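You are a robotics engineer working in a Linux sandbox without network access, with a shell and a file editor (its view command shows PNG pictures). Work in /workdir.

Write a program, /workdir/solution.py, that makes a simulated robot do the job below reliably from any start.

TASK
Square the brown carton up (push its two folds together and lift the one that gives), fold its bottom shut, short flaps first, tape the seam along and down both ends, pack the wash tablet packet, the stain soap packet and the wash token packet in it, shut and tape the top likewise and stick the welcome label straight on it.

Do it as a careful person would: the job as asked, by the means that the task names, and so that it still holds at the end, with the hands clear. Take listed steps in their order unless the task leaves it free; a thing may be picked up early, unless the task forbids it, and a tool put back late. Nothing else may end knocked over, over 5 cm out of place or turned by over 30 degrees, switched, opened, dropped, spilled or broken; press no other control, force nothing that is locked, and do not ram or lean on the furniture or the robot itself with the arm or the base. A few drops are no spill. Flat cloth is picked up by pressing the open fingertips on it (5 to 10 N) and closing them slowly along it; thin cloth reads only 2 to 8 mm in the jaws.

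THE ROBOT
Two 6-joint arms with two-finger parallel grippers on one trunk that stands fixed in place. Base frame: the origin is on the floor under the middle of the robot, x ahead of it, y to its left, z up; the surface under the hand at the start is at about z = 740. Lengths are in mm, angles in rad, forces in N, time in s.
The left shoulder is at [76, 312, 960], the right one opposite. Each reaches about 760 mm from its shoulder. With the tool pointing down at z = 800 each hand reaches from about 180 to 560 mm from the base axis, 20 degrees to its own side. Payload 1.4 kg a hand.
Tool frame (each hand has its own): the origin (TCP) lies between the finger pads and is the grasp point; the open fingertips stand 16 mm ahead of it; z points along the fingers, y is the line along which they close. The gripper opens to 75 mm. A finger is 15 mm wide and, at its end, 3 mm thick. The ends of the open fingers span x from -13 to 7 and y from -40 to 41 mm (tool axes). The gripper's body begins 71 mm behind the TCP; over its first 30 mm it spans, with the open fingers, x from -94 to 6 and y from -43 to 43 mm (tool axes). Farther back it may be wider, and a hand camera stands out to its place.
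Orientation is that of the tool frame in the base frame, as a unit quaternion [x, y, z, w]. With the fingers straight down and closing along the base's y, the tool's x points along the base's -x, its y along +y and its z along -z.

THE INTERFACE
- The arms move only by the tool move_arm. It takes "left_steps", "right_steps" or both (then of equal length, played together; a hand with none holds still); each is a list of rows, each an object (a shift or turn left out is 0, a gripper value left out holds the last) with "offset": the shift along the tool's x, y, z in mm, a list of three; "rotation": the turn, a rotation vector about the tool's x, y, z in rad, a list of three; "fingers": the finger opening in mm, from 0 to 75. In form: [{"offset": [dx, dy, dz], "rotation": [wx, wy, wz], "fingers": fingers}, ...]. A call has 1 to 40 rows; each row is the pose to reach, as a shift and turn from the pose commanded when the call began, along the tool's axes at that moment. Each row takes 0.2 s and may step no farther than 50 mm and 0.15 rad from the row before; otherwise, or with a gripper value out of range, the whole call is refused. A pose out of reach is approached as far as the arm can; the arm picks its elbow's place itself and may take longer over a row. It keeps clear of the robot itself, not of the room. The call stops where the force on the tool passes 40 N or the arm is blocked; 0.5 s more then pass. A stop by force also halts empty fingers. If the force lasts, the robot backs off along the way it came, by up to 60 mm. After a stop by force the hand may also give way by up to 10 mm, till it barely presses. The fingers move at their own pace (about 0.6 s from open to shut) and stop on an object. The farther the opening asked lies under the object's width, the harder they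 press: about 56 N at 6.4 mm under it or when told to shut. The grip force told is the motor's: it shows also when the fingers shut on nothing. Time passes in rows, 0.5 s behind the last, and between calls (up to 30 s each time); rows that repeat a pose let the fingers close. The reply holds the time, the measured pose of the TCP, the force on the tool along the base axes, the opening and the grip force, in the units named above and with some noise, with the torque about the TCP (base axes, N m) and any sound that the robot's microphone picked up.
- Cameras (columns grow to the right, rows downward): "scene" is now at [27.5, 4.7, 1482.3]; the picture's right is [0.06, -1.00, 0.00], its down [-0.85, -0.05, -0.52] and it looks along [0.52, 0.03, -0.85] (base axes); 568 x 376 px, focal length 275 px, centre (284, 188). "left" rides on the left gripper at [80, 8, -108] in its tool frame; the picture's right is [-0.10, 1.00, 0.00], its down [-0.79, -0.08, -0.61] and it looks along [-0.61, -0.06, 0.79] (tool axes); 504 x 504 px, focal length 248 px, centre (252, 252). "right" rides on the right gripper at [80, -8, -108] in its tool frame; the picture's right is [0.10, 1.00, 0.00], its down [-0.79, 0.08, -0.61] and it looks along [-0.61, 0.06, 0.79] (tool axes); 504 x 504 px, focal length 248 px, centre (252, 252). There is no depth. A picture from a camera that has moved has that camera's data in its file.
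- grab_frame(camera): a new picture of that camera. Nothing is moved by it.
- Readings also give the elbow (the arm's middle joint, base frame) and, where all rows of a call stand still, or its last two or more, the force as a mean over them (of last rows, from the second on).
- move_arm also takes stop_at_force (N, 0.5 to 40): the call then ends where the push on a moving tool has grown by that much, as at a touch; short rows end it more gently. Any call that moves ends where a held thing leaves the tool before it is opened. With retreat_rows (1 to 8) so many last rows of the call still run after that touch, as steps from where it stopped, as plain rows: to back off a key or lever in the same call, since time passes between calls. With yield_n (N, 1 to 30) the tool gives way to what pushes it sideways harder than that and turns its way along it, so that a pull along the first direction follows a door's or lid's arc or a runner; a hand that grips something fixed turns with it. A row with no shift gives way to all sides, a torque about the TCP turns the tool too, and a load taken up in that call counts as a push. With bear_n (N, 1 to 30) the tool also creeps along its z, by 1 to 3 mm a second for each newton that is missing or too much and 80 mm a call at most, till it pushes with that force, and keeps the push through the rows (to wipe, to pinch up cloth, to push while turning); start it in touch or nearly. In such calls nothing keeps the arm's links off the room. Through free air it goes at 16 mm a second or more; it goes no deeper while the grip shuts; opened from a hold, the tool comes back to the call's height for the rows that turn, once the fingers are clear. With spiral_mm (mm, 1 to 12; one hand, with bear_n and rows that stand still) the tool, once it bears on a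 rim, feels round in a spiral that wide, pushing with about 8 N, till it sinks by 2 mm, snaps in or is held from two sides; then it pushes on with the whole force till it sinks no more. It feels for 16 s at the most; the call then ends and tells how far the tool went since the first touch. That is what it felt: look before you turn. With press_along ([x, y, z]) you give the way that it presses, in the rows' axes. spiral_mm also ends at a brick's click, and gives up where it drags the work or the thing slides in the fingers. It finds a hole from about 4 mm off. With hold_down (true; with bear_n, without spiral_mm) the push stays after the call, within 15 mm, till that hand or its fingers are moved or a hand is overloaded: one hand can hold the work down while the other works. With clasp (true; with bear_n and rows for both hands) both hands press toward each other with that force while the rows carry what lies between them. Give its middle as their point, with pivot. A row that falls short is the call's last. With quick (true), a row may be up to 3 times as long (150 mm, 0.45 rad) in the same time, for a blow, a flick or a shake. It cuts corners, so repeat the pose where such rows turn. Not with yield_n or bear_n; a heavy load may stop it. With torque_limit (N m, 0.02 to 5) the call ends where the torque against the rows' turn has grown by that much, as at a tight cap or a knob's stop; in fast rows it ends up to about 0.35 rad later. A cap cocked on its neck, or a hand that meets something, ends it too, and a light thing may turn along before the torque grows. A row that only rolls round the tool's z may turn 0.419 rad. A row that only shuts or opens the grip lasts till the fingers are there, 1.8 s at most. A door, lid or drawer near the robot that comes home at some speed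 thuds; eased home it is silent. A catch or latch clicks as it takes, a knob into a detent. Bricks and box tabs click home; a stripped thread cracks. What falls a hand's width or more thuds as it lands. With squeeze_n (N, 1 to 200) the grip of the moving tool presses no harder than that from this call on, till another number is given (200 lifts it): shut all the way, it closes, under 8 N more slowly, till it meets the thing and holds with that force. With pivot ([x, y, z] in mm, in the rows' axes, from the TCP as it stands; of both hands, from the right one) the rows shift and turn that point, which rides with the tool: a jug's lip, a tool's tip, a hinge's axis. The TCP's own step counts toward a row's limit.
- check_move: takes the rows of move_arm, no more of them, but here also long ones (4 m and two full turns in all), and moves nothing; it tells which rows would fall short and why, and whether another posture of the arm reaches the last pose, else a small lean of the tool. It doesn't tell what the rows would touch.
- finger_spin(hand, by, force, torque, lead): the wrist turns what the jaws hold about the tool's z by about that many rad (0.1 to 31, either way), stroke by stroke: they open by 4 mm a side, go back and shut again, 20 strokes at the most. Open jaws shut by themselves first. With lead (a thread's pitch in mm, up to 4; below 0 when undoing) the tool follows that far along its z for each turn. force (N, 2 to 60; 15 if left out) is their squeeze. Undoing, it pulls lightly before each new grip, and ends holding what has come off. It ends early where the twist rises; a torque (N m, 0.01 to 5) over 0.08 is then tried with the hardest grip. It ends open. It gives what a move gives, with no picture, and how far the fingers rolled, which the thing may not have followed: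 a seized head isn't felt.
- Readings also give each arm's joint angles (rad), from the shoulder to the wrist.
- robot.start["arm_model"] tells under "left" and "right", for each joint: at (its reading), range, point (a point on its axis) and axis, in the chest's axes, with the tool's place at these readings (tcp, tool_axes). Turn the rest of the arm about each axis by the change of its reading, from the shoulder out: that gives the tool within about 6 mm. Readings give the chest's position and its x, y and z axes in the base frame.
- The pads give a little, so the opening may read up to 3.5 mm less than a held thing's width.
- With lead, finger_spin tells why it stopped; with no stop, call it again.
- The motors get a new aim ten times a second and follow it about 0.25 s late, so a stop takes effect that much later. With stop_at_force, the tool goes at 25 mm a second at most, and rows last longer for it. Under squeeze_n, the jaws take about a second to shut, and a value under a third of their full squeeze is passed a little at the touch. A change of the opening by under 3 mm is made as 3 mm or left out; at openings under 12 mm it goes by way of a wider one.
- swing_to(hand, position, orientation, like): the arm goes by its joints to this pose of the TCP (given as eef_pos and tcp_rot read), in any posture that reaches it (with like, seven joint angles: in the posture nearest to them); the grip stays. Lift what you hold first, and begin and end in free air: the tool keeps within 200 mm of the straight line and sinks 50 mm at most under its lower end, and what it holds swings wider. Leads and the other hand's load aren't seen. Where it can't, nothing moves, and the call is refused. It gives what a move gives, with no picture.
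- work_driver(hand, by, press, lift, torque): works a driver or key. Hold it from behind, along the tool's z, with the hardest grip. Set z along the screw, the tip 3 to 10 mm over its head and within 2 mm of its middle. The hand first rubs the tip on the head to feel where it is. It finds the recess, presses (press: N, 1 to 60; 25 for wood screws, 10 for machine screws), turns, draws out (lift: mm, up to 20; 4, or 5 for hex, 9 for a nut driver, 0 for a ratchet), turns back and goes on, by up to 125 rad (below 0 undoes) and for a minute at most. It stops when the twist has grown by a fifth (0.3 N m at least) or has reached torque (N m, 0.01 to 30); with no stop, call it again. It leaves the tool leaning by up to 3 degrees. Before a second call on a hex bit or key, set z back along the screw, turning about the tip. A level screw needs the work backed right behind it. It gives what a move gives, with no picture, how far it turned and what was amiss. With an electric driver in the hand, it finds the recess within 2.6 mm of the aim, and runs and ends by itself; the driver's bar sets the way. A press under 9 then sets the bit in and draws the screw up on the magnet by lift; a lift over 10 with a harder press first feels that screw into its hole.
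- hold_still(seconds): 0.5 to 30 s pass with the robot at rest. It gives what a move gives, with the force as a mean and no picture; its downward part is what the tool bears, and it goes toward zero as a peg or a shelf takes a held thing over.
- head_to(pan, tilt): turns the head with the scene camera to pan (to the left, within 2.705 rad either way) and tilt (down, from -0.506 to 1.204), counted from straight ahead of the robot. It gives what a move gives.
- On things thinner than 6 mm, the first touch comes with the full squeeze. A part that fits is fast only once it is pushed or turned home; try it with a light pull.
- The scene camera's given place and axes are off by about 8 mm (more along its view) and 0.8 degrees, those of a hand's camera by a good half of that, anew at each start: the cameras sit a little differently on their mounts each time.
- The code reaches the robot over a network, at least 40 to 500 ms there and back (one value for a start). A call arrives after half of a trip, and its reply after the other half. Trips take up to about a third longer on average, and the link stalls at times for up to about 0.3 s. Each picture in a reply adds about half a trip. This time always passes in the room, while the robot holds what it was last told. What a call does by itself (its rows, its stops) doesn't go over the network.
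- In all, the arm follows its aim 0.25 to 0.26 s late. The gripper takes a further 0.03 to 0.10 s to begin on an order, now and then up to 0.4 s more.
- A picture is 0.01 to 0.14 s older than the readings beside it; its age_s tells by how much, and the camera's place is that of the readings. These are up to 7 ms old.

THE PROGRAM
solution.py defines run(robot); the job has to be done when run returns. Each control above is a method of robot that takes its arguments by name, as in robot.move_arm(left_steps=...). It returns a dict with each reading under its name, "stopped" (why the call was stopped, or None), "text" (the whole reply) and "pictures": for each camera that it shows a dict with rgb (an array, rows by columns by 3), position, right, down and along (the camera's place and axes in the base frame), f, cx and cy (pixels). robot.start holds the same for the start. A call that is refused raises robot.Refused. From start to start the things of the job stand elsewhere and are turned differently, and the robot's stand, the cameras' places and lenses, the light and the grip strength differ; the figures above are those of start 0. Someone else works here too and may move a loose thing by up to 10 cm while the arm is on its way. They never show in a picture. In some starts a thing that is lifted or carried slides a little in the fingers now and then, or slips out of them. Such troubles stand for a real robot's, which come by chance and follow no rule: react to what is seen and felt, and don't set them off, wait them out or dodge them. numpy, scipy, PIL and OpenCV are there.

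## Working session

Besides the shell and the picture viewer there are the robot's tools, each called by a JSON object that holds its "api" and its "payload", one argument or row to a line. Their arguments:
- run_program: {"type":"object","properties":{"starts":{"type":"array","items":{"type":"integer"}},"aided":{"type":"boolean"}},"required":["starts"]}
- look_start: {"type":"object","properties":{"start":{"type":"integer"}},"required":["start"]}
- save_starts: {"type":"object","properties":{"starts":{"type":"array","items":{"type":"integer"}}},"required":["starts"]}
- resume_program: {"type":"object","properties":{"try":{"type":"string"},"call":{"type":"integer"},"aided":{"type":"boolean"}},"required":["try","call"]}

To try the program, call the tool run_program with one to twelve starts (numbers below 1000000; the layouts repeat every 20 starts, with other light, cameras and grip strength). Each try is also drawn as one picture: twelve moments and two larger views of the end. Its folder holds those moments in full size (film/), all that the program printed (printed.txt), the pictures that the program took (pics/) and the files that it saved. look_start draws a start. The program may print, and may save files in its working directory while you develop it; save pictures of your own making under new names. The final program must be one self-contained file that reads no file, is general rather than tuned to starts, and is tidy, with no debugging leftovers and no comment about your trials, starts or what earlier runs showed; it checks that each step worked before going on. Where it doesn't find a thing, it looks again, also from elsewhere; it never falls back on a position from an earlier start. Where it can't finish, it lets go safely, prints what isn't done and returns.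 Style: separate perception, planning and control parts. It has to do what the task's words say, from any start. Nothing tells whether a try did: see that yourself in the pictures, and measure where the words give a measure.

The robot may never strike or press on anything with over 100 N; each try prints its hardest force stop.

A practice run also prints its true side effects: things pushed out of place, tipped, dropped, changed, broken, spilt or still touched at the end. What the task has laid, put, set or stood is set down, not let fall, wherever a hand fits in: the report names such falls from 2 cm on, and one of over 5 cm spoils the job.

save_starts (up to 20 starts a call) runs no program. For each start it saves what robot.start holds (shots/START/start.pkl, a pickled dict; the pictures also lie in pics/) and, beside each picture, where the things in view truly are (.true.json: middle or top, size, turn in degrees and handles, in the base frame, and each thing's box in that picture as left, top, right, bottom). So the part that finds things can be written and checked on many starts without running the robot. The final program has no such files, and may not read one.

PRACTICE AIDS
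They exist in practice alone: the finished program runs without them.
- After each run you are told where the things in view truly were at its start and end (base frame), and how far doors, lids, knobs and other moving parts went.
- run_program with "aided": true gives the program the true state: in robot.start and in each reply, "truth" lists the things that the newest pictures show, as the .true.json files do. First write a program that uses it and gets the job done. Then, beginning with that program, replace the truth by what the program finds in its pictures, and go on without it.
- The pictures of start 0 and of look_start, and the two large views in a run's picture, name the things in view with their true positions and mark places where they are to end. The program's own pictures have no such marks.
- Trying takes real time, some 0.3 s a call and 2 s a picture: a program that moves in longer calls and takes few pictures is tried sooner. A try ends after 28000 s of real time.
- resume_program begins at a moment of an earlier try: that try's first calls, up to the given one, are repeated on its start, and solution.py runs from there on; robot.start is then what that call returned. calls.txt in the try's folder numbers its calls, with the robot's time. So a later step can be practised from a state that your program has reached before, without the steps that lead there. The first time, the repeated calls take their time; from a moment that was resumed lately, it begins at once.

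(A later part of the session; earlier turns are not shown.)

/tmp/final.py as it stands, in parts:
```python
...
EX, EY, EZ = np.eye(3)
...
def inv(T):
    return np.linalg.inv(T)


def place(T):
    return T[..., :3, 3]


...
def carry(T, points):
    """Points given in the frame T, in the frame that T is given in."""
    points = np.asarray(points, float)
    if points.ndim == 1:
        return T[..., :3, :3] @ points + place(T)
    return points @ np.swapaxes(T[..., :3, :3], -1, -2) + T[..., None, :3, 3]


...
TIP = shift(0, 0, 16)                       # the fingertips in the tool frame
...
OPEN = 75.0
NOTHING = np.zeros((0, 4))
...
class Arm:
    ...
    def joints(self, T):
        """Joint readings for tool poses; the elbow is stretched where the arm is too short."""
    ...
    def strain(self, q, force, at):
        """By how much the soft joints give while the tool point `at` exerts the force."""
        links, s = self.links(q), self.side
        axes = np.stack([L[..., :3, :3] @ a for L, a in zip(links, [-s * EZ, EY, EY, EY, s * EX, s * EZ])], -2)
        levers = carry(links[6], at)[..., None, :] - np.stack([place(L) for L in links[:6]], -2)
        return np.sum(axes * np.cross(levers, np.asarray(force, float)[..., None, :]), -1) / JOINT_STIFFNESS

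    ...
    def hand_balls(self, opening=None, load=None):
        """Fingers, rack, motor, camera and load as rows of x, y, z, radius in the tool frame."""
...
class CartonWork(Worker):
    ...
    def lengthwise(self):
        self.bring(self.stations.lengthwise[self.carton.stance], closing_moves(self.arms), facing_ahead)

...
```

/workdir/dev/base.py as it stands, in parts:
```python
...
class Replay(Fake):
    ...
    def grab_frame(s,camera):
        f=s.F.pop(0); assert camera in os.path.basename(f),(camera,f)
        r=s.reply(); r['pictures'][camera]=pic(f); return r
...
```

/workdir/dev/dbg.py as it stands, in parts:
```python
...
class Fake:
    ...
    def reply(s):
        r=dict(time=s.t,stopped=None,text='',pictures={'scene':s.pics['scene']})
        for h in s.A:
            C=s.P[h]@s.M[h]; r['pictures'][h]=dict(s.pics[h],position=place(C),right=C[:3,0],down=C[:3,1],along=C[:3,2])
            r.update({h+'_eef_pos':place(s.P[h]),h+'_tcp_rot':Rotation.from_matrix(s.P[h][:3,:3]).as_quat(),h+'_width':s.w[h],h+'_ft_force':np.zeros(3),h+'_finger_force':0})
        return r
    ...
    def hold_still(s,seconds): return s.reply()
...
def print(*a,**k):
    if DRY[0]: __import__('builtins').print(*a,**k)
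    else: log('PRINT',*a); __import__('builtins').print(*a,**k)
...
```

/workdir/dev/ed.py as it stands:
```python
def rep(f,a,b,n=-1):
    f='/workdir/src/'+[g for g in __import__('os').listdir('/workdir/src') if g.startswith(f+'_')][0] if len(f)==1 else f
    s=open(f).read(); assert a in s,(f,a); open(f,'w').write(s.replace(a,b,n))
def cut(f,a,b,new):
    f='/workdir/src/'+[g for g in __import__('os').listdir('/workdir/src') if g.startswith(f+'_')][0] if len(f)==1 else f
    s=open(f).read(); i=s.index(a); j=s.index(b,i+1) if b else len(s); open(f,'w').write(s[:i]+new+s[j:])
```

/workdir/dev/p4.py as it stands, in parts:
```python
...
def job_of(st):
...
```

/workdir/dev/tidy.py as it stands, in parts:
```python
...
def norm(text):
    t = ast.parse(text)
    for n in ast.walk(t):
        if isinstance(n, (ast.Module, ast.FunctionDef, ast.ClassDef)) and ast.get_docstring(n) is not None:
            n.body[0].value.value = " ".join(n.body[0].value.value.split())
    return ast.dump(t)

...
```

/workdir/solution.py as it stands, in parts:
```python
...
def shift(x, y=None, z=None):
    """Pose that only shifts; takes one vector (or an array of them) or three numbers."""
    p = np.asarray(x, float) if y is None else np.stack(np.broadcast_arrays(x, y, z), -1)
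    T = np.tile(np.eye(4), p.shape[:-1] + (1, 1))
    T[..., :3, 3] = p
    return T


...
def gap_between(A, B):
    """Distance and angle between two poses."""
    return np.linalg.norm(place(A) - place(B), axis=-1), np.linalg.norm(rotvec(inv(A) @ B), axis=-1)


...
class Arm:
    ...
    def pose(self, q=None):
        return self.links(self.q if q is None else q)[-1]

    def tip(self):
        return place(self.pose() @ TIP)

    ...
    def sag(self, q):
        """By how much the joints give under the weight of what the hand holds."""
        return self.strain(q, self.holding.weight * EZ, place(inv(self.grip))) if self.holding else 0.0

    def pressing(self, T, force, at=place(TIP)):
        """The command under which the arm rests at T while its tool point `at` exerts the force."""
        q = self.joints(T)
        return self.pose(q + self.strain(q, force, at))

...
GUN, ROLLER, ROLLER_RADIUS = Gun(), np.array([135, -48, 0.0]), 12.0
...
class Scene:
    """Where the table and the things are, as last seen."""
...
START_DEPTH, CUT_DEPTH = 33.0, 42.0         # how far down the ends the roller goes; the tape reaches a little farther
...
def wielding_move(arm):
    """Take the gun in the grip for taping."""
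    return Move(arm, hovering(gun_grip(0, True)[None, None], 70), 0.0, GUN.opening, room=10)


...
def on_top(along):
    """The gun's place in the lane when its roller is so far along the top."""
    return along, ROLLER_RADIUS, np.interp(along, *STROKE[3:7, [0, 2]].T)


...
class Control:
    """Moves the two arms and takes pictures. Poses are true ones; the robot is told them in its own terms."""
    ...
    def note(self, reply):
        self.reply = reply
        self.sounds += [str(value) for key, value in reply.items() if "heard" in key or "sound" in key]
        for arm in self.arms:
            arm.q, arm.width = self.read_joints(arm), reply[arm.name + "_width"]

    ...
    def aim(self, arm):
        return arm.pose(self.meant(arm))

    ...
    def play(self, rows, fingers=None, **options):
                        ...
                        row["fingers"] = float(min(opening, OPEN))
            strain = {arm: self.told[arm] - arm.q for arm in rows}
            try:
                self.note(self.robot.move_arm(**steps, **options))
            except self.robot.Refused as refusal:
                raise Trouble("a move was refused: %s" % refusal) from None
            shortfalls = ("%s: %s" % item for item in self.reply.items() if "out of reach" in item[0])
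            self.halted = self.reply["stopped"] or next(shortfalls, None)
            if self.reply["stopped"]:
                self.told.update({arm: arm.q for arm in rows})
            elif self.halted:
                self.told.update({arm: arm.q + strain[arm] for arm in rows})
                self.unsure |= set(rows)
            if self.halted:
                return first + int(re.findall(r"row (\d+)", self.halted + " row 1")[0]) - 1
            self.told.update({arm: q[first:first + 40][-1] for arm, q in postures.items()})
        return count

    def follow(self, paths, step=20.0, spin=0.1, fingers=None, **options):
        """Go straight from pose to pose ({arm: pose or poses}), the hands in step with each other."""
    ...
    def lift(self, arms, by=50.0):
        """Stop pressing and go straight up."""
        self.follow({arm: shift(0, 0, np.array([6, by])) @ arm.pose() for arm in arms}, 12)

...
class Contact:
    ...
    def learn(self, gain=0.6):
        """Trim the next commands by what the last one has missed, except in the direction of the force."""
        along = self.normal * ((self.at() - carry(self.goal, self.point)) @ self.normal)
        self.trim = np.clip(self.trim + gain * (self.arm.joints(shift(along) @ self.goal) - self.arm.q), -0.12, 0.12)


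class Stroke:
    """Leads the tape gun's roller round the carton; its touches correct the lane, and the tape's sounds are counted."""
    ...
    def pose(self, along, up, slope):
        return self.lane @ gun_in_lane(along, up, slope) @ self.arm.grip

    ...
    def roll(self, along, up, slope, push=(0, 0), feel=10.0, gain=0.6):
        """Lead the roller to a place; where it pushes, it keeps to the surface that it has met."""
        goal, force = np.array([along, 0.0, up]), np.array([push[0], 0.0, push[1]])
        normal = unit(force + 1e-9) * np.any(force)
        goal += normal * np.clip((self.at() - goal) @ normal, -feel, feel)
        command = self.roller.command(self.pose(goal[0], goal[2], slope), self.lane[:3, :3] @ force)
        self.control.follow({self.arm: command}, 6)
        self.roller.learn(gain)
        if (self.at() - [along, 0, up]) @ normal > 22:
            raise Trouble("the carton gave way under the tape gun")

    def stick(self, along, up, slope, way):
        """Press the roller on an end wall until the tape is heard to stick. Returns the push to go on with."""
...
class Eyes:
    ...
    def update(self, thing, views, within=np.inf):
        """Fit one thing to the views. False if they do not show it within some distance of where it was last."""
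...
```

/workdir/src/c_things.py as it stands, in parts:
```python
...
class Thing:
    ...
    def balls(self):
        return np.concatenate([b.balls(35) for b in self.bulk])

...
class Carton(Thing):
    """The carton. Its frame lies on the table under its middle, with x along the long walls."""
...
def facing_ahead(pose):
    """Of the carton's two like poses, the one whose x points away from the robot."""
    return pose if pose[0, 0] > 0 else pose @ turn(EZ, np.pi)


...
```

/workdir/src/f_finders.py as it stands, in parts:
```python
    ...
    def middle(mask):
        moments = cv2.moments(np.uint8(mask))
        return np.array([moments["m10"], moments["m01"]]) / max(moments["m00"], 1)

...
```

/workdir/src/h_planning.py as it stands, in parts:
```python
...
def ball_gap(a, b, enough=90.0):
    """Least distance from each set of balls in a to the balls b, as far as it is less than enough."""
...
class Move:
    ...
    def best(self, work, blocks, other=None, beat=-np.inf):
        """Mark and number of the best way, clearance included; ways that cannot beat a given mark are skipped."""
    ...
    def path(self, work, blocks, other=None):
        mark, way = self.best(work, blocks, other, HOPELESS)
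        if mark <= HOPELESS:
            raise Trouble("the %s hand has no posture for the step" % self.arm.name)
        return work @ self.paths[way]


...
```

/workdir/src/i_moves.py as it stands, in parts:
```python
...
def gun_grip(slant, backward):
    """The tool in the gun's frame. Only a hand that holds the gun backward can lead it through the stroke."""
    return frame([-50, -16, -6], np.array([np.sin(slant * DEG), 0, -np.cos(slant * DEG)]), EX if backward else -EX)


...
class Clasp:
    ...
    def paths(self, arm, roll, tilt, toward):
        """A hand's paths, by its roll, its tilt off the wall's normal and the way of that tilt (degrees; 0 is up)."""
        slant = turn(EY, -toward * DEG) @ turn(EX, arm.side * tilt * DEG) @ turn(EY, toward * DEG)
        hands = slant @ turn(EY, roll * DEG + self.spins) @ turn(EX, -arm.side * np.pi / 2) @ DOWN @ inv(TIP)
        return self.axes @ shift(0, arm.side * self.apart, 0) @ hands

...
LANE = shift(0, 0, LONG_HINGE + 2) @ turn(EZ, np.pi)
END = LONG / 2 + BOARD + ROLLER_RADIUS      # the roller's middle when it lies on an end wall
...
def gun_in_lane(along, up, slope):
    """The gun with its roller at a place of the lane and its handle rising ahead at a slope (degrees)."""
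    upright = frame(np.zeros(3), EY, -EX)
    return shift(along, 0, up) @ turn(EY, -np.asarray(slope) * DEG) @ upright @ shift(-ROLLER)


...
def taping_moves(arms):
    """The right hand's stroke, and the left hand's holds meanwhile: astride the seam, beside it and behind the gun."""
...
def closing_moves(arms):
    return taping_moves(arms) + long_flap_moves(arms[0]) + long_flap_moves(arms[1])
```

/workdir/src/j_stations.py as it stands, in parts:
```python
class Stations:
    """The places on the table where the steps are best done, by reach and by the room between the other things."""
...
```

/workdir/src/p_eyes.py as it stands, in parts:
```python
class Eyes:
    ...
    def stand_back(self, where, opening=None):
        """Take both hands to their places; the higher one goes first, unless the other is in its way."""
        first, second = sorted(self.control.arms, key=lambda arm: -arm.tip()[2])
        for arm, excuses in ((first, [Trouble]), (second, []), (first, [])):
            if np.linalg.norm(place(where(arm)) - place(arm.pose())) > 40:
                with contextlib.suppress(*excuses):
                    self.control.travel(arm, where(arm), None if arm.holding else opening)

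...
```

```bash
cd /workdir/dev; cat p4.py; grep -n "def stop_at\|stop_at_force" *.py ../src/*.py | head -5
```

```text
exec(open('/workdir/dev/base.py').read())
import lay
_take=Worker.take
def _t(s,arm,thing,pose):
    w=thing.width; thing.width=0
    try: _take(s,arm,thing,pose)
    finally: thing.width=w; s.control.robot._r.w[arm.name]=w; arm.width=w
Worker.take=_t; Arm.sag=lambda s,q:0; Contact.command=lambda s,g,f=None:g; Contact.learn=lambda s,g=0:0
Arm.pressing=lambda s,T,f,at=None:T
Stroke.heard=lambda s,k:0 if k=='snap' else CALLS[0]
short_flaps_in=shows_inside=lambda *a:True; long_flap_fold=lambda *a:46*DEG; sighted=lambda *a:None; colour_share=lambda *a:0; gone=lambda *a:False
open_tube=lambda v,t,b,last:(Carton("on flaps",104),last); Eyes.note_grip=Eyes.gauge_grip=lambda *a:0; seam_taped=lambda *a:sys._getframe(1).f_code.co_name!='turn_over'; find=lambda v,t,tb,b,last:(last,0,2)
_cl=Job.clasp; FL=[0]
def cl(s,goal,spin=0.): _cl(s,goal,spin); FL[0]|=spin>0
Job.clasp=cl; half_shut=lambda v,t,b,last:(Carton('on bottom',90) if FL[0] else Carton('on flaps',90,90),last)
seen_grip=lambda v,t,h,g:g
flat_or_open=lambda v,t,b,last:(Carton('lying',76),last)
def job_of(st):
    J=Job(Spy(Fake(shot(st)))); S=J.scene; t=tdict(lay.truth(st).values())
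    for f in glob.glob('/workdir/dev/k/known%d.pkl'%st): t={**pickle.load(open(f,'rb')),**t}
    f=sorted(glob.glob(f'/workdir/runs/*_start{st}/ck_survey*.pkl')+glob.glob(f'/workdir/runs/*_start{st}/ck_1-find*.pkl'))
    if f:
        O=load_job(f[-1],None)[0]; S.table=O.scene.table; S.poses={(J.carton if isinstance(k,Carton) else k):v for k,v in O.scene.poses.items()}
    else:
        V,t=pickle.load(open(f'/workdir/dev/k/v{st}.pkl','rb')); S.table=find_table(V['scene'][0])
        S.poses=true_things(t); S.poses[J.carton]=moved_to(true_pose(t['carton']),carry(true_pose(t['carton']),[75,0,-2]))
    S.unseen=S.sides(S.table[:,1].min(),S.table[:,1].max())
    if S.poses[LABEL][0,1]<0: S.poses[LABEL]=S.poses[LABEL]@turn(EZ,np.pi)
    J.eyes.update=lambda *a:True; J.control.view=lambda a=None:None
    return J
if __name__=='__main__':
  for st in map(int,sys.argv[2:]):
    J=job_of(st); print('\n==',st,end=' '); J.eyes.stand_back(rest_pose,OPEN)
    for name,step in J.steps()[1:int(sys.argv[1])]:
        t0=time.time()
        try: step()
        except Trouble as e:
            import traceback; print('  FAIL',name,e,'<'.join(f.name for f in traceback.extract_tb(e.__traceback__)[::-1] if f.name!='g')); break
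        if time.time()-t0>15: print('  ',name,'%.0fs'%(time.time()-t0))
        if name=='tape the bottom': print('   gun',*[xyy(T) for T in J.taken_from[GUN]])
        if name=='make room': print('  ',*[xyy(J.scene.poses[p]) for p in PACKETS])
    print('   calls',CALLS[0]); CALLS[0]=0
../src/m_control.py:105:            if not self.halted or "stop_at_force" in options:
```

```bash
cd /workdir/dev; cat > g1.py <<'E'
exec(open('/workdir/dev/p4.py').read().split("if __name__")[0])
for st in map(int,sys.argv[1:]):
    J=job_of(st); J.eyes.stand_back(rest_pose,OPEN); S=Stations(J.scene,J.arms,J.carton); l,a=J.arms; grip=gun_grip(0,True); s='%2d'%st
    for stance in ('on flaps','on bottom'):
        box=Carton(stance,90); spot=S.lengthwise[stance]; work=facing_ahead(spot)@box.middle(); M=taping_moves(J.arms); m=M[3]
        mark,way=m.best(work,S.fixed); path=work@m.paths[way]; ql=l.joints(path[1]); tl=ql+l.strain(ql,-20*EZ,place(TIP))
        g=[]
        for P in ((END-12,13,40),(END+4,6,39)):
            q=a.joints(work@LANE@gun_in_lane(*P)@grip); t=q+a.strain(q,4.7*EZ,place(inv(grip)))
            g.append(ball_gap(l.balls(tl,l.hand_balls(0)),a.balls(t,a.hand_balls(22,NOTHING))))
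        s+=' | %s gap %s behind %.2f all %.2f tip %s'%(xyy(spot),np.round(g),mark,min(x.best(work,S.fixed)[0] for x in closing_moves(J.arms)),carry(inv(work),place(path[1]@TIP))[:2].round())
    print(s,flush=True)
E
seq 0 19 | OMP_NUM_THREADS=1 OPENBLAS_NUM_THREADS=1 xargs -P2 -n5 python3 g1.py 2>&1 | sort -n
```

```text
    J=job_of(st); J.eyes.stand_back(rest_pose,OPEN); S=Stations(J.scene,J.arms,J.carton); l,a=J.arms; grip=gun_grip(0,True); s='%2d'%st
    J=job_of(st); J.eyes.stand_back(rest_pose,OPEN); S=Stations(J.scene,J.arms,J.carton); l,a=J.arms; grip=gun_grip(0,True); s='%2d'%st
  File "/workdir/dev/g1.py", line 3, in <module>
  File "/workdir/dev/g1.py", line 3, in <module>
  File "<string>", line 25, in job_of
  File "<string>", line 25, in job_of
FileNotFoundError: [Errno 2] No such file or directory: '/workdir/dev/k/v0.pkl'
FileNotFoundError: [Errno 2] No such file or directory: '/workdir/dev/k/v5.pkl'
Traceback (most recent call last):
Traceback (most recent call last):
10 | [422  30 -20] gap [49. 45.] behind 0.75 all 0.75 tip [30.  8.] | [434  90 -20] gap [32. 29.] behind 0.75 all 0.74 tip [0. 8.]
11 | [386  30 -15] gap [47. 48.] behind 0.80 all 0.80 tip [0. 8.] | [434  90 -20] gap [32. 29.] behind 0.75 all 0.74 tip [0. 8.]
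12 | [386  30 -15] gap [47. 48.] behind 0.80 all 0.80 tip [0. 8.] | [386 150 -10] gap [33. 35.] behind 0.85 all 0.74 tip [0. 8.]
13 | [386  30 -15] gap [47. 48.] behind 0.80 all 0.80 tip [0. 8.] | [434  90 -20] gap [32. 29.] behind 0.75 all 0.74 tip [0. 8.]
14 | [386  30 -15] gap [47. 48.] behind 0.80 all 0.80 tip [0. 8.] | [434  90 -20] gap [32. 29.] behind 0.75 all 0.74 tip [0. 8.]
15 | [386  30 -15] gap [47. 48.] behind 0.80 all 0.80 tip [0. 8.] | [434  90 -20] gap [32. 29.] behind 0.75 all 0.74 tip [0. 8.]
16 | [386  30 -15] gap [47. 48.] behind 0.80 all 0.80 tip [0. 8.] | [434  90 -20] gap [32. 29.] behind 0.75 all 0.74 tip [0. 8.]
17 | [422  30 -20] gap [49. 45.] behind 0.75 all 0.75 tip [30.  8.] | [434  90 -20] gap [32. 29.] behind 0.75 all 0.74 tip [0. 8.]
18 | [386  30 -15] gap [47. 48.] behind 0.80 all 0.80 tip [0. 8.] | [434  90 -20] gap [32. 29.] behind 0.75 all 0.74 tip [0. 8.]
19 | [386  30 -15] gap [47. 48.] behind 0.80 all 0.80 tip [0. 8.] | [410  90 -20] gap [35. 31.] behind 0.78 all 0.71 tip [ 0. 30.]
```

```bash
cd /workdir/dev; cat > /tmp/exp.py <<'E'

def run(robot):
    P=dict(position=[0,0,0],right=[1,0,0],down=[0,1,0],along=[0,0,1])
    robot.start['pictures']={n:P for n in ('left','right')}
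    c=Control(robot,Scene()); a=c.right
    a.holding=GUN; a.grip=wielding_move(a).paths[0][1]
    at=carry(inv(a.grip),ROLLER)
    def show(tag):
        d,r=gap_between(a.pose(c.told[a]),a.pose())
        print(tag,(c.halted or '')[:70],'roller',carry(a.pose(),at).round(1),'lag %.1f mm %.3f rad'%(d,r))
    c.lift([c.left],40)
    for step in (6,16,10,25,3):
      for up in (0,3):
        T=a.pose()
        try: c.follow({a:shift(0,0,up)@T},step)
        except Trouble: pass
        show('step %d up %d'%(step,up))
        if not c.halted: c.follow({a:a.pressing(T,-4.7*EZ,place(inv(a.grip)))},10)
E
cat ../src/[a-y]_*.py /tmp/exp.py > ../solution.py
```

```text
(no output)
```

{"api": "resume_program", "payload": {
  "try": "123_start122",
  "call": 311
}}

```text
start 122: the program ran to its end; ended at 550 s after 21 calls; force stops 0; side effects: wc gun is still touched; picture: runs/133_start122/film.png
truly, at the start (base frame, mm): brown carton middle [334.0, 103.0, 742.0], turned -88.0 degrees; wash tablet packet middle [406.0, 318.0, 758.0], turned 73.0 degrees; brown carton inside top [289.0, 102.0, 818.0], turned -88.0 degrees; stain soap packet middle [351.0, 425.0, 755.0], turned -156.0 degrees; wash token packet middle [246.0, 266.0, 755.0], turned -65.0 degrees; welcome label middle [516.0, -228.0, 815.0], turned -92.0 degrees; brown carton back bottom flap middle [249.0, -49.0, 751.0], turned to 0.0 degrees (shut 90.0, open 0.0); brown carton back wall middle [338.0, -47.0, 751.0], turned to 178.0 degrees (shut 90.0, open 0.0); brown carton left wall middle [333.0, 138.0, 748.0], turned to 2.0 degrees (shut 90.0, open 0.0); brown carton left bottom flap middle [248.0, 136.0, 748.0], turned to 0.0 degrees (shut 90.0, open 0.0); brown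 carton front bottom flap middle [245.0, 101.0, 742.0], turned to 0.0 degrees (shut 90.0, open 0.0); brown carton left top flap middle [417.0, 141.0, 748.0], turned to 0.0 degrees (shut 90.0, open 0.0); brown carton back top flap middle [427.0, -44.0, 751.0], turned to 0.0 degrees (shut 90.0, open 0.0); brown carton front top flap middle [422.0, 106.0, 742.0], turned to 0.0 degrees (shut 90.0, open 0.0); leaflet middle [645.0, 157.0, 873.0], turned -80.0 degrees; label feeder middle [542.0, -229.0, 777.0], turned -92.0 degrees
truly, at the end (base frame, mm): brown carton middle [407.0, -58.0, 866.0], turned -11.0 degrees; wash tablet packet middle [406.0, 318.0, 758.0], turned 73.0 degrees; brown carton inside top [421.0, 17.0, 911.0], turned -11.0 degrees; wash token packet middle [289.0, 317.0, 755.0], turned -63.0 degrees; welcome label middle [516.0, -228.0, 815.0], turned -92.0 degrees; brown carton back bottom flap middle [435.0, 54.0, 917.0], turned to 90.4 degrees (shut 90.0, open 0.0); brown carton left bottom flap middle [352.0, 29.0, 910.0], turned to 94.9 degrees (shut 90.0, open 0.0); red tape gun middle [221.0, 48.0, 978.0], turned -29.0 degrees; brown carton front bottom flap middle [414.0, -21.0, 917.0], turned to 90.4 degrees (shut 90.0, open 0.0); brown carton back wall middle [442.0, 92.0, 866.0], turned to 92.6 degrees (shut 90.0, open 0.0); brown carton left wall middle [315.0, 38.0, 866.0], turned to 87.4 degrees (shut 90.0, open 0.0); brown carton right wall middle [534.0, -4.0, 866.0], turned to 87.4 degrees (shut 90.0, open 0.0); brown carton left top flap middle [315.0, 38.0, 782.0], turned to 1.2 degrees (shut 90.0, open 0.0); brown carton front top flap middle [407.0, -58.0, 778.0], turned to 0.2 degrees (shut 90.0, open 0.0); leaflet middle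 [645.0, 157.0, 873.0], turned -80.0 degrees; label feeder middle [542.0, -229.0, 777.0], turned -92.0 degrees
truly, parts that move: brown carton back bottom flap turns from 90 (shut) to 0 (open) degrees: 0 at the start, 0 to 90.5 on the way, 90.4 at the end; brown carton back wall turns from 90 (shut) to 0 (open) degrees: 178 at the start, 92.6 to 178 on the way, 92.6 at the end; brown carton left wall turns from 90 (shut) to 0 (open) degrees: 2 at the start, 2 to 87.4 on the way, 87.4 at the end; brown carton left bottom flap turns from 90 (shut) to 0 (open) degrees: 0 at the start, 0 to 95 on the way, 94.9 at the end; brown carton front bottom flap turns from 90 (shut) to 0 (open) degrees: 0 at the start, 0 to 90.4 on the way, 90.4 at the end; brown carton left top flap turns from 90 (shut) to 0 (open) degrees: 0 at the start, 0 to 1.2 on the way, 1.2 at the end; brown carton back top flap turns from 90 (shut) to 0 (open) degrees: 0 at the start, 0 to 0 on the way, 0 at the end; brown carton front top flap turns from 90 (shut) to 0 (open) degrees: 0 at the start, 0 to 0.3 on the way, 0.2 at the end
step 6 up 0  roller [277.7  61.6 955.5] lag 16.1 mm 0.042 rad
step 6 up 3  roller [276.3  56.4 949.6] lag 16.6 mm 0.043 rad
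step 16 up 0  roller [276.   52.1 941.8] lag 14.0 mm 0.039 rad
step 16 up 3  roller [275.2  48.  939.1] lag 13.9 mm 0.038 rad
step 10 up 0  roller [275.8  42.8 929.1] lag 15.7 mm 0.041 rad
step 10 up 3  roller [278.7  38.8 928.2] lag 14.2 mm 0.036 rad
step 25 up 0  roller [277.9  36.3 921.2] lag 13.6 mm 0.039 rad
step 25 up 3  roller [279.5  33.3 921.3] lag 12.1 mm 0.031 rad
step 3 up 0  roller [281.7  30.6 914.3] lag 9.8 mm 0.025 rad
step 3 up 3  roller [282.9  26.6 911.2] lag 11.4 mm 0.031 rad
```

```bash
cd /workdir/dev; cat > /tmp/exp.py <<'E'

def run(robot):
    P=dict(position=[0,0,0],right=[1,0,0],down=[0,1,0],along=[0,0,1])
    robot.start['pictures']={n:P for n in ('left','right')}
    c=Control(robot,Scene()); a=c.right; l=c.left
    a.holding=GUN; a.grip=wielding_move(a).paths[0][1]
    at=carry(inv(a.grip),ROLLER)
    def show(tag): print(tag,(c.halted or '')[:70],'right',a.tip().round(),'left',l.tip().round(),c.reply['left_ft_force'])
    q=a.q.copy(); T=a.pose()
    c.told[a]=q+a.strain(q,-6*EZ,at)+a.sag(q); c.told[l]=l.q+l.strain(l.q,-20*EZ,place(TIP)); L=l.pose()
    c.follow({a:shift(-70,10,20)@T},10); show('hover')
    try: c.follow({l:shift(0,0,-110)@c.aim(l)},10)
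    except Trouble: pass
    show('force stop'); c.note(robot.hold_still(seconds=1)); show('later')
    c.told={x:x.q for x in c.arms}
    c.follow({l:L}); c.follow({l:l.pressing(L,-15*EZ)},8); show('pressing')
    try: c.follow({a:shift(0,0,60)@c.aim(a)},4,squeeze_n=1,fingers={a:0})
    except Trouble: pass
    show('slip'); c.note(robot.hold_still(seconds=1)); show('later')
E
cat ../src/[a-y]_*.py /tmp/exp.py > ../solution.py
```

```text
(no output)
```

{"api": "resume_program", "payload": {
  "try": "123_start122",
  "call": 310
}}

```text
start 122: the program ran to its end; ended at 525 s after 7 calls; force stops 1, the hardest at 43 N; side effects: wc carton back bottom is still touched; wc gun is still touched; picture: runs/134_start122/film.png
truly, at the start (base frame, mm): brown carton middle [334.0, 103.0, 742.0], turned -88.0 degrees; wash tablet packet middle [406.0, 318.0, 758.0], turned 73.0 degrees; brown carton inside top [289.0, 102.0, 818.0], turned -88.0 degrees; stain soap packet middle [351.0, 425.0, 755.0], turned -156.0 degrees; wash token packet middle [246.0, 266.0, 755.0], turned -65.0 degrees; welcome label middle [516.0, -228.0, 815.0], turned -92.0 degrees; brown carton back bottom flap middle [249.0, -49.0, 751.0], turned to 0.0 degrees (shut 90.0, open 0.0); brown carton back wall middle [338.0, -47.0, 751.0], turned to 178.0 degrees (shut 90.0, open 0.0); brown carton left wall middle [333.0, 138.0, 748.0], turned to 2.0 degrees (shut 90.0, open 0.0); brown carton left bottom flap middle [248.0, 136.0, 748.0], turned to 0.0 degrees (shut 90.0, open 0.0); brown carton front bottom flap middle [245.0, 101.0, 742.0], turned to 0.0 degrees (shut 90.0, open 0.0); brown carton left top flap middle [417.0, 141.0, 748.0], turned to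 0.0 degrees (shut 90.0, open 0.0); brown carton back top flap middle [427.0, -44.0, 751.0], turned to 0.0 degrees (shut 90.0, open 0.0); brown carton front top flap middle [422.0, 106.0, 742.0], turned to 0.0 degrees (shut 90.0, open 0.0); leaflet middle [645.0, 157.0, 873.0], turned -80.0 degrees; label feeder middle [542.0, -229.0, 777.0], turned -92.0 degrees
truly, at the end (base frame, mm): brown carton middle [375.0, -51.0, 866.0], turned -15.0 degrees; wash tablet packet middle [406.0, 318.0, 758.0], turned 73.0 degrees; brown carton inside top [394.0, 23.0, 911.0], turned -15.0 degrees; wash token packet middle [289.0, 317.0, 755.0], turned -63.0 degrees; welcome label middle [516.0, -228.0, 815.0], turned -92.0 degrees; brown carton back bottom flap middle [410.0, 59.0, 917.0], turned to 90.5 degrees (shut 90.0, open 0.0); brown carton front bottom flap middle [385.0, -14.0, 917.0], turned to 90.4 degrees (shut 90.0, open 0.0); brown carton left bottom flap middle [326.0, 40.0, 910.0], turned to 94.9 degrees (shut 90.0, open 0.0); red tape gun middle [142.0, 70.0, 1092.0], turned -22.0 degrees; brown carton back wall middle [420.0, 96.0, 866.0], turned to 92.6 degrees (shut 90.0, open 0.0); brown carton left wall middle [289.0, 51.0, 866.0], turned to 87.4 degrees (shut 90.0, open 0.0); brown carton right wall middle [506.0, -6.0, 866.0], turned to 87.4 degrees (shut 90.0, open 0.0); brown carton front top flap middle [375.0, -50.0, 778.0], turned to 1.0 degrees (shut 90.0, open 0.0); brown carton left top flap middle [290.0, 51.0, 782.0], turned to 1.2 degrees (shut 90.0, open 0.0); leaflet middle [645.0, 157.0, 873.0], turned -80.0 degrees; label feeder middle [542.0, -229.0, 777.0], turned -92.0 degrees
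truly, parts that move: brown carton back bottom flap turns from 90 (shut) to 0 (open) degrees: 0 at the start, 0 to 90.5 on the way, 90.5 at the end; brown carton back wall turns from 90 (shut) to 0 (open) degrees: 178 at the start, 92.6 to 178 on the way, 92.6 at the end; brown carton left wall turns from 90 (shut) to 0 (open) degrees: 2 at the start, 2 to 87.4 on the way, 87.4 at the end; brown carton left bottom flap turns from 90 (shut) to 0 (open) degrees: 0 at the start, 0 to 94.9 on the way, 94.9 at the end; brown carton front bottom flap turns from 90 (shut) to 0 (open) degrees: 0 at the start, 0 to 90.4 on the way, 90.4 at the end; brown carton left top flap turns from 90 (shut) to 0 (open) degrees: 0 at the start, 0 to 1.2 on the way, 1.2 at the end; brown carton back top flap turns from 90 (shut) to 0 (open) degrees: 0 at the start, 0 to 0 on the way, 0 at the end; brown carton front top flap turns from 90 (shut) to 0 (open) degrees: 0 at the start, 0 to 1 on the way, 1 at the end
hover  right [ 103.  111. 1123.] left [394.  29. 915.] [2.0, -1.3, 19.4]
force stop stopped in row 8 (left hand): the force on the tool passed its limit a right [ 102.  109. 1089.] left [393.  33. 918.] [-0.1, -0.5, 1.4]
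later stopped in row 8 (left hand): the force on the tool passed its limit a right [ 102.  109. 1089.] left [394.  32. 918.] [-0.9, -0.5, 2.6]
pressing  right [ 102.  109. 1089.] left [393.  32. 915.] [0.8, -1.2, 20.3]
slip  right [ 100.  104. 1143.] left [392.  31. 915.] [-0.2, 0.1, 19.8]
later  right [ 102.  103. 1145.] left [392.  31. 915.] [-1.1, -0.5, 19.7]
```

```bash
cd /workdir/runs; python3 - <<'E'
import glob,re,numpy as np
for f in sorted(glob.glob('*/log.txt')):
    L=open(f).read().split('\n')
    rows=[(i,m.group(1),m.group(2),np.array(m.group(4).split(),float),l) for i,l in enumerate(L) for m in [re.match(r'\s+#(\d+) t\d+ ([lr]) \[(.*?)\] lag \[(.*?)\]',l)] if m]
    for i,l in enumerate(L):
        if 'HALT' in l and 'left the tool' in l:
            prev=[r for r in rows if r[0]<i]
            if not prev: continue
            call=prev[-1][1]; moving={r[2] for r in prev if r[1]==call}
            for o in {'l','r'}-moving:
                p=[r for r in prev if r[2]==o][-1:]; n=[r for r in rows if r[0]>i and r[2]==o][:3]
                if p and np.linalg.norm(p[0][3])>12:
                    print(f,l.strip()[:50]); [print('    ',r[4].strip()[:70]) for r in p+n]
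E
grep -c "left the tool" */log.txt | awk -F: '$2>0' | wc -l
```

```text
96
```

```bash
cd /workdir/dev; python3 - <<'E'
from ed import *
rep('m','''            if self.reply["stopped"]:
                self.told.update({arm: arm.q for arm in rows})
''','''            if self.reply["stopped"]:       # a stop slackens both arms
                self.told = {arm: arm.q for arm in self.arms}
''')
rep('m','''            if not self.halted or "stop_at_force" in options:
''','''            if not self.halted:
''')
rep('n','''        command = self.roller.command(self.pose(goal[0], goal[2], slope), self.lane[:3, :3] @ force)
        self.control.follow({self.arm: command}, 6)
        self.roller.learn(gain)
''','''        easing, hold = np.any(self.roller.normal) and not np.any(force), self.control.aim(self.arm.other)
        command = self.roller.command(self.pose(goal[0], goal[2], slope), self.lane[:3, :3] @ force)
        try:
            self.control.follow({self.arm: command}, 15 if easing else 6)
            self.roller.learn(gain)
        except Trouble:
            if not easing or "blocked" not in (self.control.halted or ""):      # an arm that only sheds its push can seem blocked
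                raise
            self.control.follow({self.arm.other: hold}, 10)
''')
E
cat > /tmp/exp.py <<'E'

def run(robot):
    P=dict(position=[0,0,0],right=[1,0,0],down=[0,1,0],along=[0,0,1])
    robot.start['pictures']={n:P for n in ('left','right')}
    c=Control(robot,Scene()); a=c.right; l=c.left
    a.holding=GUN; a.grip=wielding_move(a).paths[0][1]
    ql=np.array([ 0.7418,  0.5679,  1.2801,  1.0705,  1.64  , -0.314 ]); q=np.array([ 1.4187, -0.3588,  2.5511, -0.6849,  1.6968, -0.8384])
    lane=a.pose(q)@inv(a.grip)@inv(gun_in_lane(*on_top(106)))
    s=Stroke(c,lane); r=s.roll
    def roll(*x,**k):
        n=len(c.sounds); r(*x,**k); print(x,s.at().round(),c.sounds[n:])
    s.roll=roll
    print('at',s.at())
    c.follow({l:l.pose(ql+l.strain(ql,-20*EZ,place(TIP)))},10)
    s.roll(END + 4, 6, 39, gain=0.5)
    for _ in range(4):
        s.roll(END + 7, -14, 38, gain=0.7)
        if s.at()[2] < -9: break
    push = s.stick(END, -13, 38, -1)
    for up in (-23, -33, -CUT_DEPTH, -CUT_DEPTH): s.roll(END, up, 38, push)
    s.cut(); c.lift([l],50); c.follow({l:shift(0,150,60)@l.pose(),a:shift(0,-160,30)@a.pose()})
    robot.grab_frame(camera='scene')
E
cat ../src/[a-y]_*.py /tmp/exp.py > ../solution.py
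```

```text
(no output)
```

{"api": "resume_program", "payload": {
  "try": "123_start122",
  "call": 311
}}

```text
start 122: the program ran to its end; ended at 539 s after 18 calls; force stops 0; side effects: wc gun is still touched; picture: runs/135_start122/film.png
truly, at the start (base frame, mm): brown carton middle [334.0, 103.0, 742.0], turned -88.0 degrees; wash tablet packet middle [406.0, 318.0, 758.0], turned 73.0 degrees; brown carton inside top [289.0, 102.0, 818.0], turned -88.0 degrees; stain soap packet middle [351.0, 425.0, 755.0], turned -156.0 degrees; wash token packet middle [246.0, 266.0, 755.0], turned -65.0 degrees; welcome label middle [516.0, -228.0, 815.0], turned -92.0 degrees; brown carton back bottom flap middle [249.0, -49.0, 751.0], turned to 0.0 degrees (shut 90.0, open 0.0); brown carton back wall middle [338.0, -47.0, 751.0], turned to 178.0 degrees (shut 90.0, open 0.0); brown carton left wall middle [333.0, 138.0, 748.0], turned to 2.0 degrees (shut 90.0, open 0.0); brown carton left bottom flap middle [248.0, 136.0, 748.0], turned to 0.0 degrees (shut 90.0, open 0.0); brown carton front bottom flap middle [245.0, 101.0, 742.0], turned to 0.0 degrees (shut 90.0, open 0.0); brown carton left top flap middle [417.0, 141.0, 748.0], turned to 0.0 degrees (shut 90.0, open 0.0); brown carton back top flap middle [427.0, -44.0, 751.0], turned to 0.0 degrees (shut 90.0, open 0.0); brown carton front top flap middle [422.0, 106.0, 742.0], turned to 0.0 degrees (shut 90.0, open 0.0); leaflet middle [645.0, 157.0, 873.0], turned -80.0 degrees; label feeder middle [542.0, -229.0, 777.0], turned -92.0 degrees
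truly, at the end (base frame, mm): brown carton middle [389.0, -53.0, 866.0], turned -13.0 degrees; wash tablet packet middle [406.0, 318.0, 758.0], turned 73.0 degrees; brown carton inside top [405.0, 22.0, 911.0], turned -13.0 degrees; stain soap packet middle [351.0, 425.0, 755.0], turned -156.0 degrees; wash token packet middle [289.0, 317.0, 755.0], turned -63.0 degrees; welcome label middle [516.0, -228.0, 815.0], turned -92.0 degrees; red tape gun middle [207.0, -82.0, 1069.0], turned -3.0 degrees; brown carton back bottom flap middle [420.0, 59.0, 917.0], turned to 90.5 degrees (shut 90.0, open 0.0); brown carton back wall middle [428.0, 96.0, 866.0], turned to 92.6 degrees (shut 90.0, open 0.0); brown carton left bottom flap middle [336.0, 36.0, 910.0], turned to 94.9 degrees (shut 90.0, open 0.0); brown carton front bottom flap middle [397.0, -15.0, 917.0], turned to 90.4 degrees (shut 90.0, open 0.0); brown carton left wall middle [299.0, 46.0, 866.0], turned to 87.4 degrees (shut 90.0, open 0.0); brown carton right wall middle [518.0, -3.0, 866.0], turned to 87.4 degrees (shut 90.0, open 0.0); brown carton left top flap middle [300.0, 46.0, 782.0], turned to 1.2 degrees (shut 90.0, open 0.0); leaflet middle [645.0, 157.0, 873.0], turned -80.0 degrees; brown carton front top flap middle [389.0, -52.0, 778.0], turned to 0.2 degrees (shut 90.0, open 0.0)
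truly, parts that move: brown carton back bottom flap turns from 90 (shut) to 0 (open) degrees: 0 at the start, 0 to 90.5 on the way, 90.5 at the end; brown carton back wall turns from 90 (shut) to 0 (open) degrees: 178 at the start, 92.6 to 178 on the way, 92.6 at the end; brown carton left wall turns from 90 (shut) to 0 (open) degrees: 2 at the start, 2 to 87.4 on the way, 87.4 at the end; brown carton left bottom flap turns from 90 (shut) to 0 (open) degrees: 0 at the start, 0 to 95 on the way, 94.9 at the end; brown carton front bottom flap turns from 90 (shut) to 0 (open) degrees: 0 at the start, 0 to 90.4 on the way, 90.4 at the end; brown carton left top flap turns from 90 (shut) to 0 (open) degrees: 0 at the start, 0 to 1.2 on the way, 1.2 at the end; brown carton back top flap turns from 90 (shut) to 0 (open) degrees: 0 at the start, 0 to 0 on the way, 0 at the end; brown carton front top flap turns from 90 (shut) to 0 (open) degrees: 0 at the start, 0 to 0.3 on the way, 0.2 at the end
at [117.86753262  14.12951848 -14.47286251]
(129.0, 6, 39) [127. -16.  40.] []
(132.0, -14, 38) [130. -13.   8.] []
(132.0, -14, 38) [131.  -6.  -7.] []
(132.0, -14, 38) [130.  -0. -13.] []
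(125.0, -13, 38, (-2.5, 0)) [115.   7. -13.] []
(125.0, -13, 38, (-4, 0)) [113.   1. -15.] []
(125.0, -13, 38, (-5, 0)) [111.   1. -15.] ['rip']
(125.0, -23, 38, (-6.0, 0)) [111.  -0. -22.] []
(125.0, -33, 38, (-6.0, 0)) [111.  -1. -32.] []
(125.0, -42.0, 38, (-6.0, 0)) [111.  -0. -42.] ['rip']
(125.0, -42.0, 38, (-6.0, 0)) [111.  -0. -42.] []
(125.0, -42.0, 44, (-6.0, 0)) [110.   2. -43.] []
(125.0, -42.0, 50, (-6.0, 0)) [109.   4. -42.] ['snap']
(155.0, -38, 55) [160.  -2. -41.] []
```

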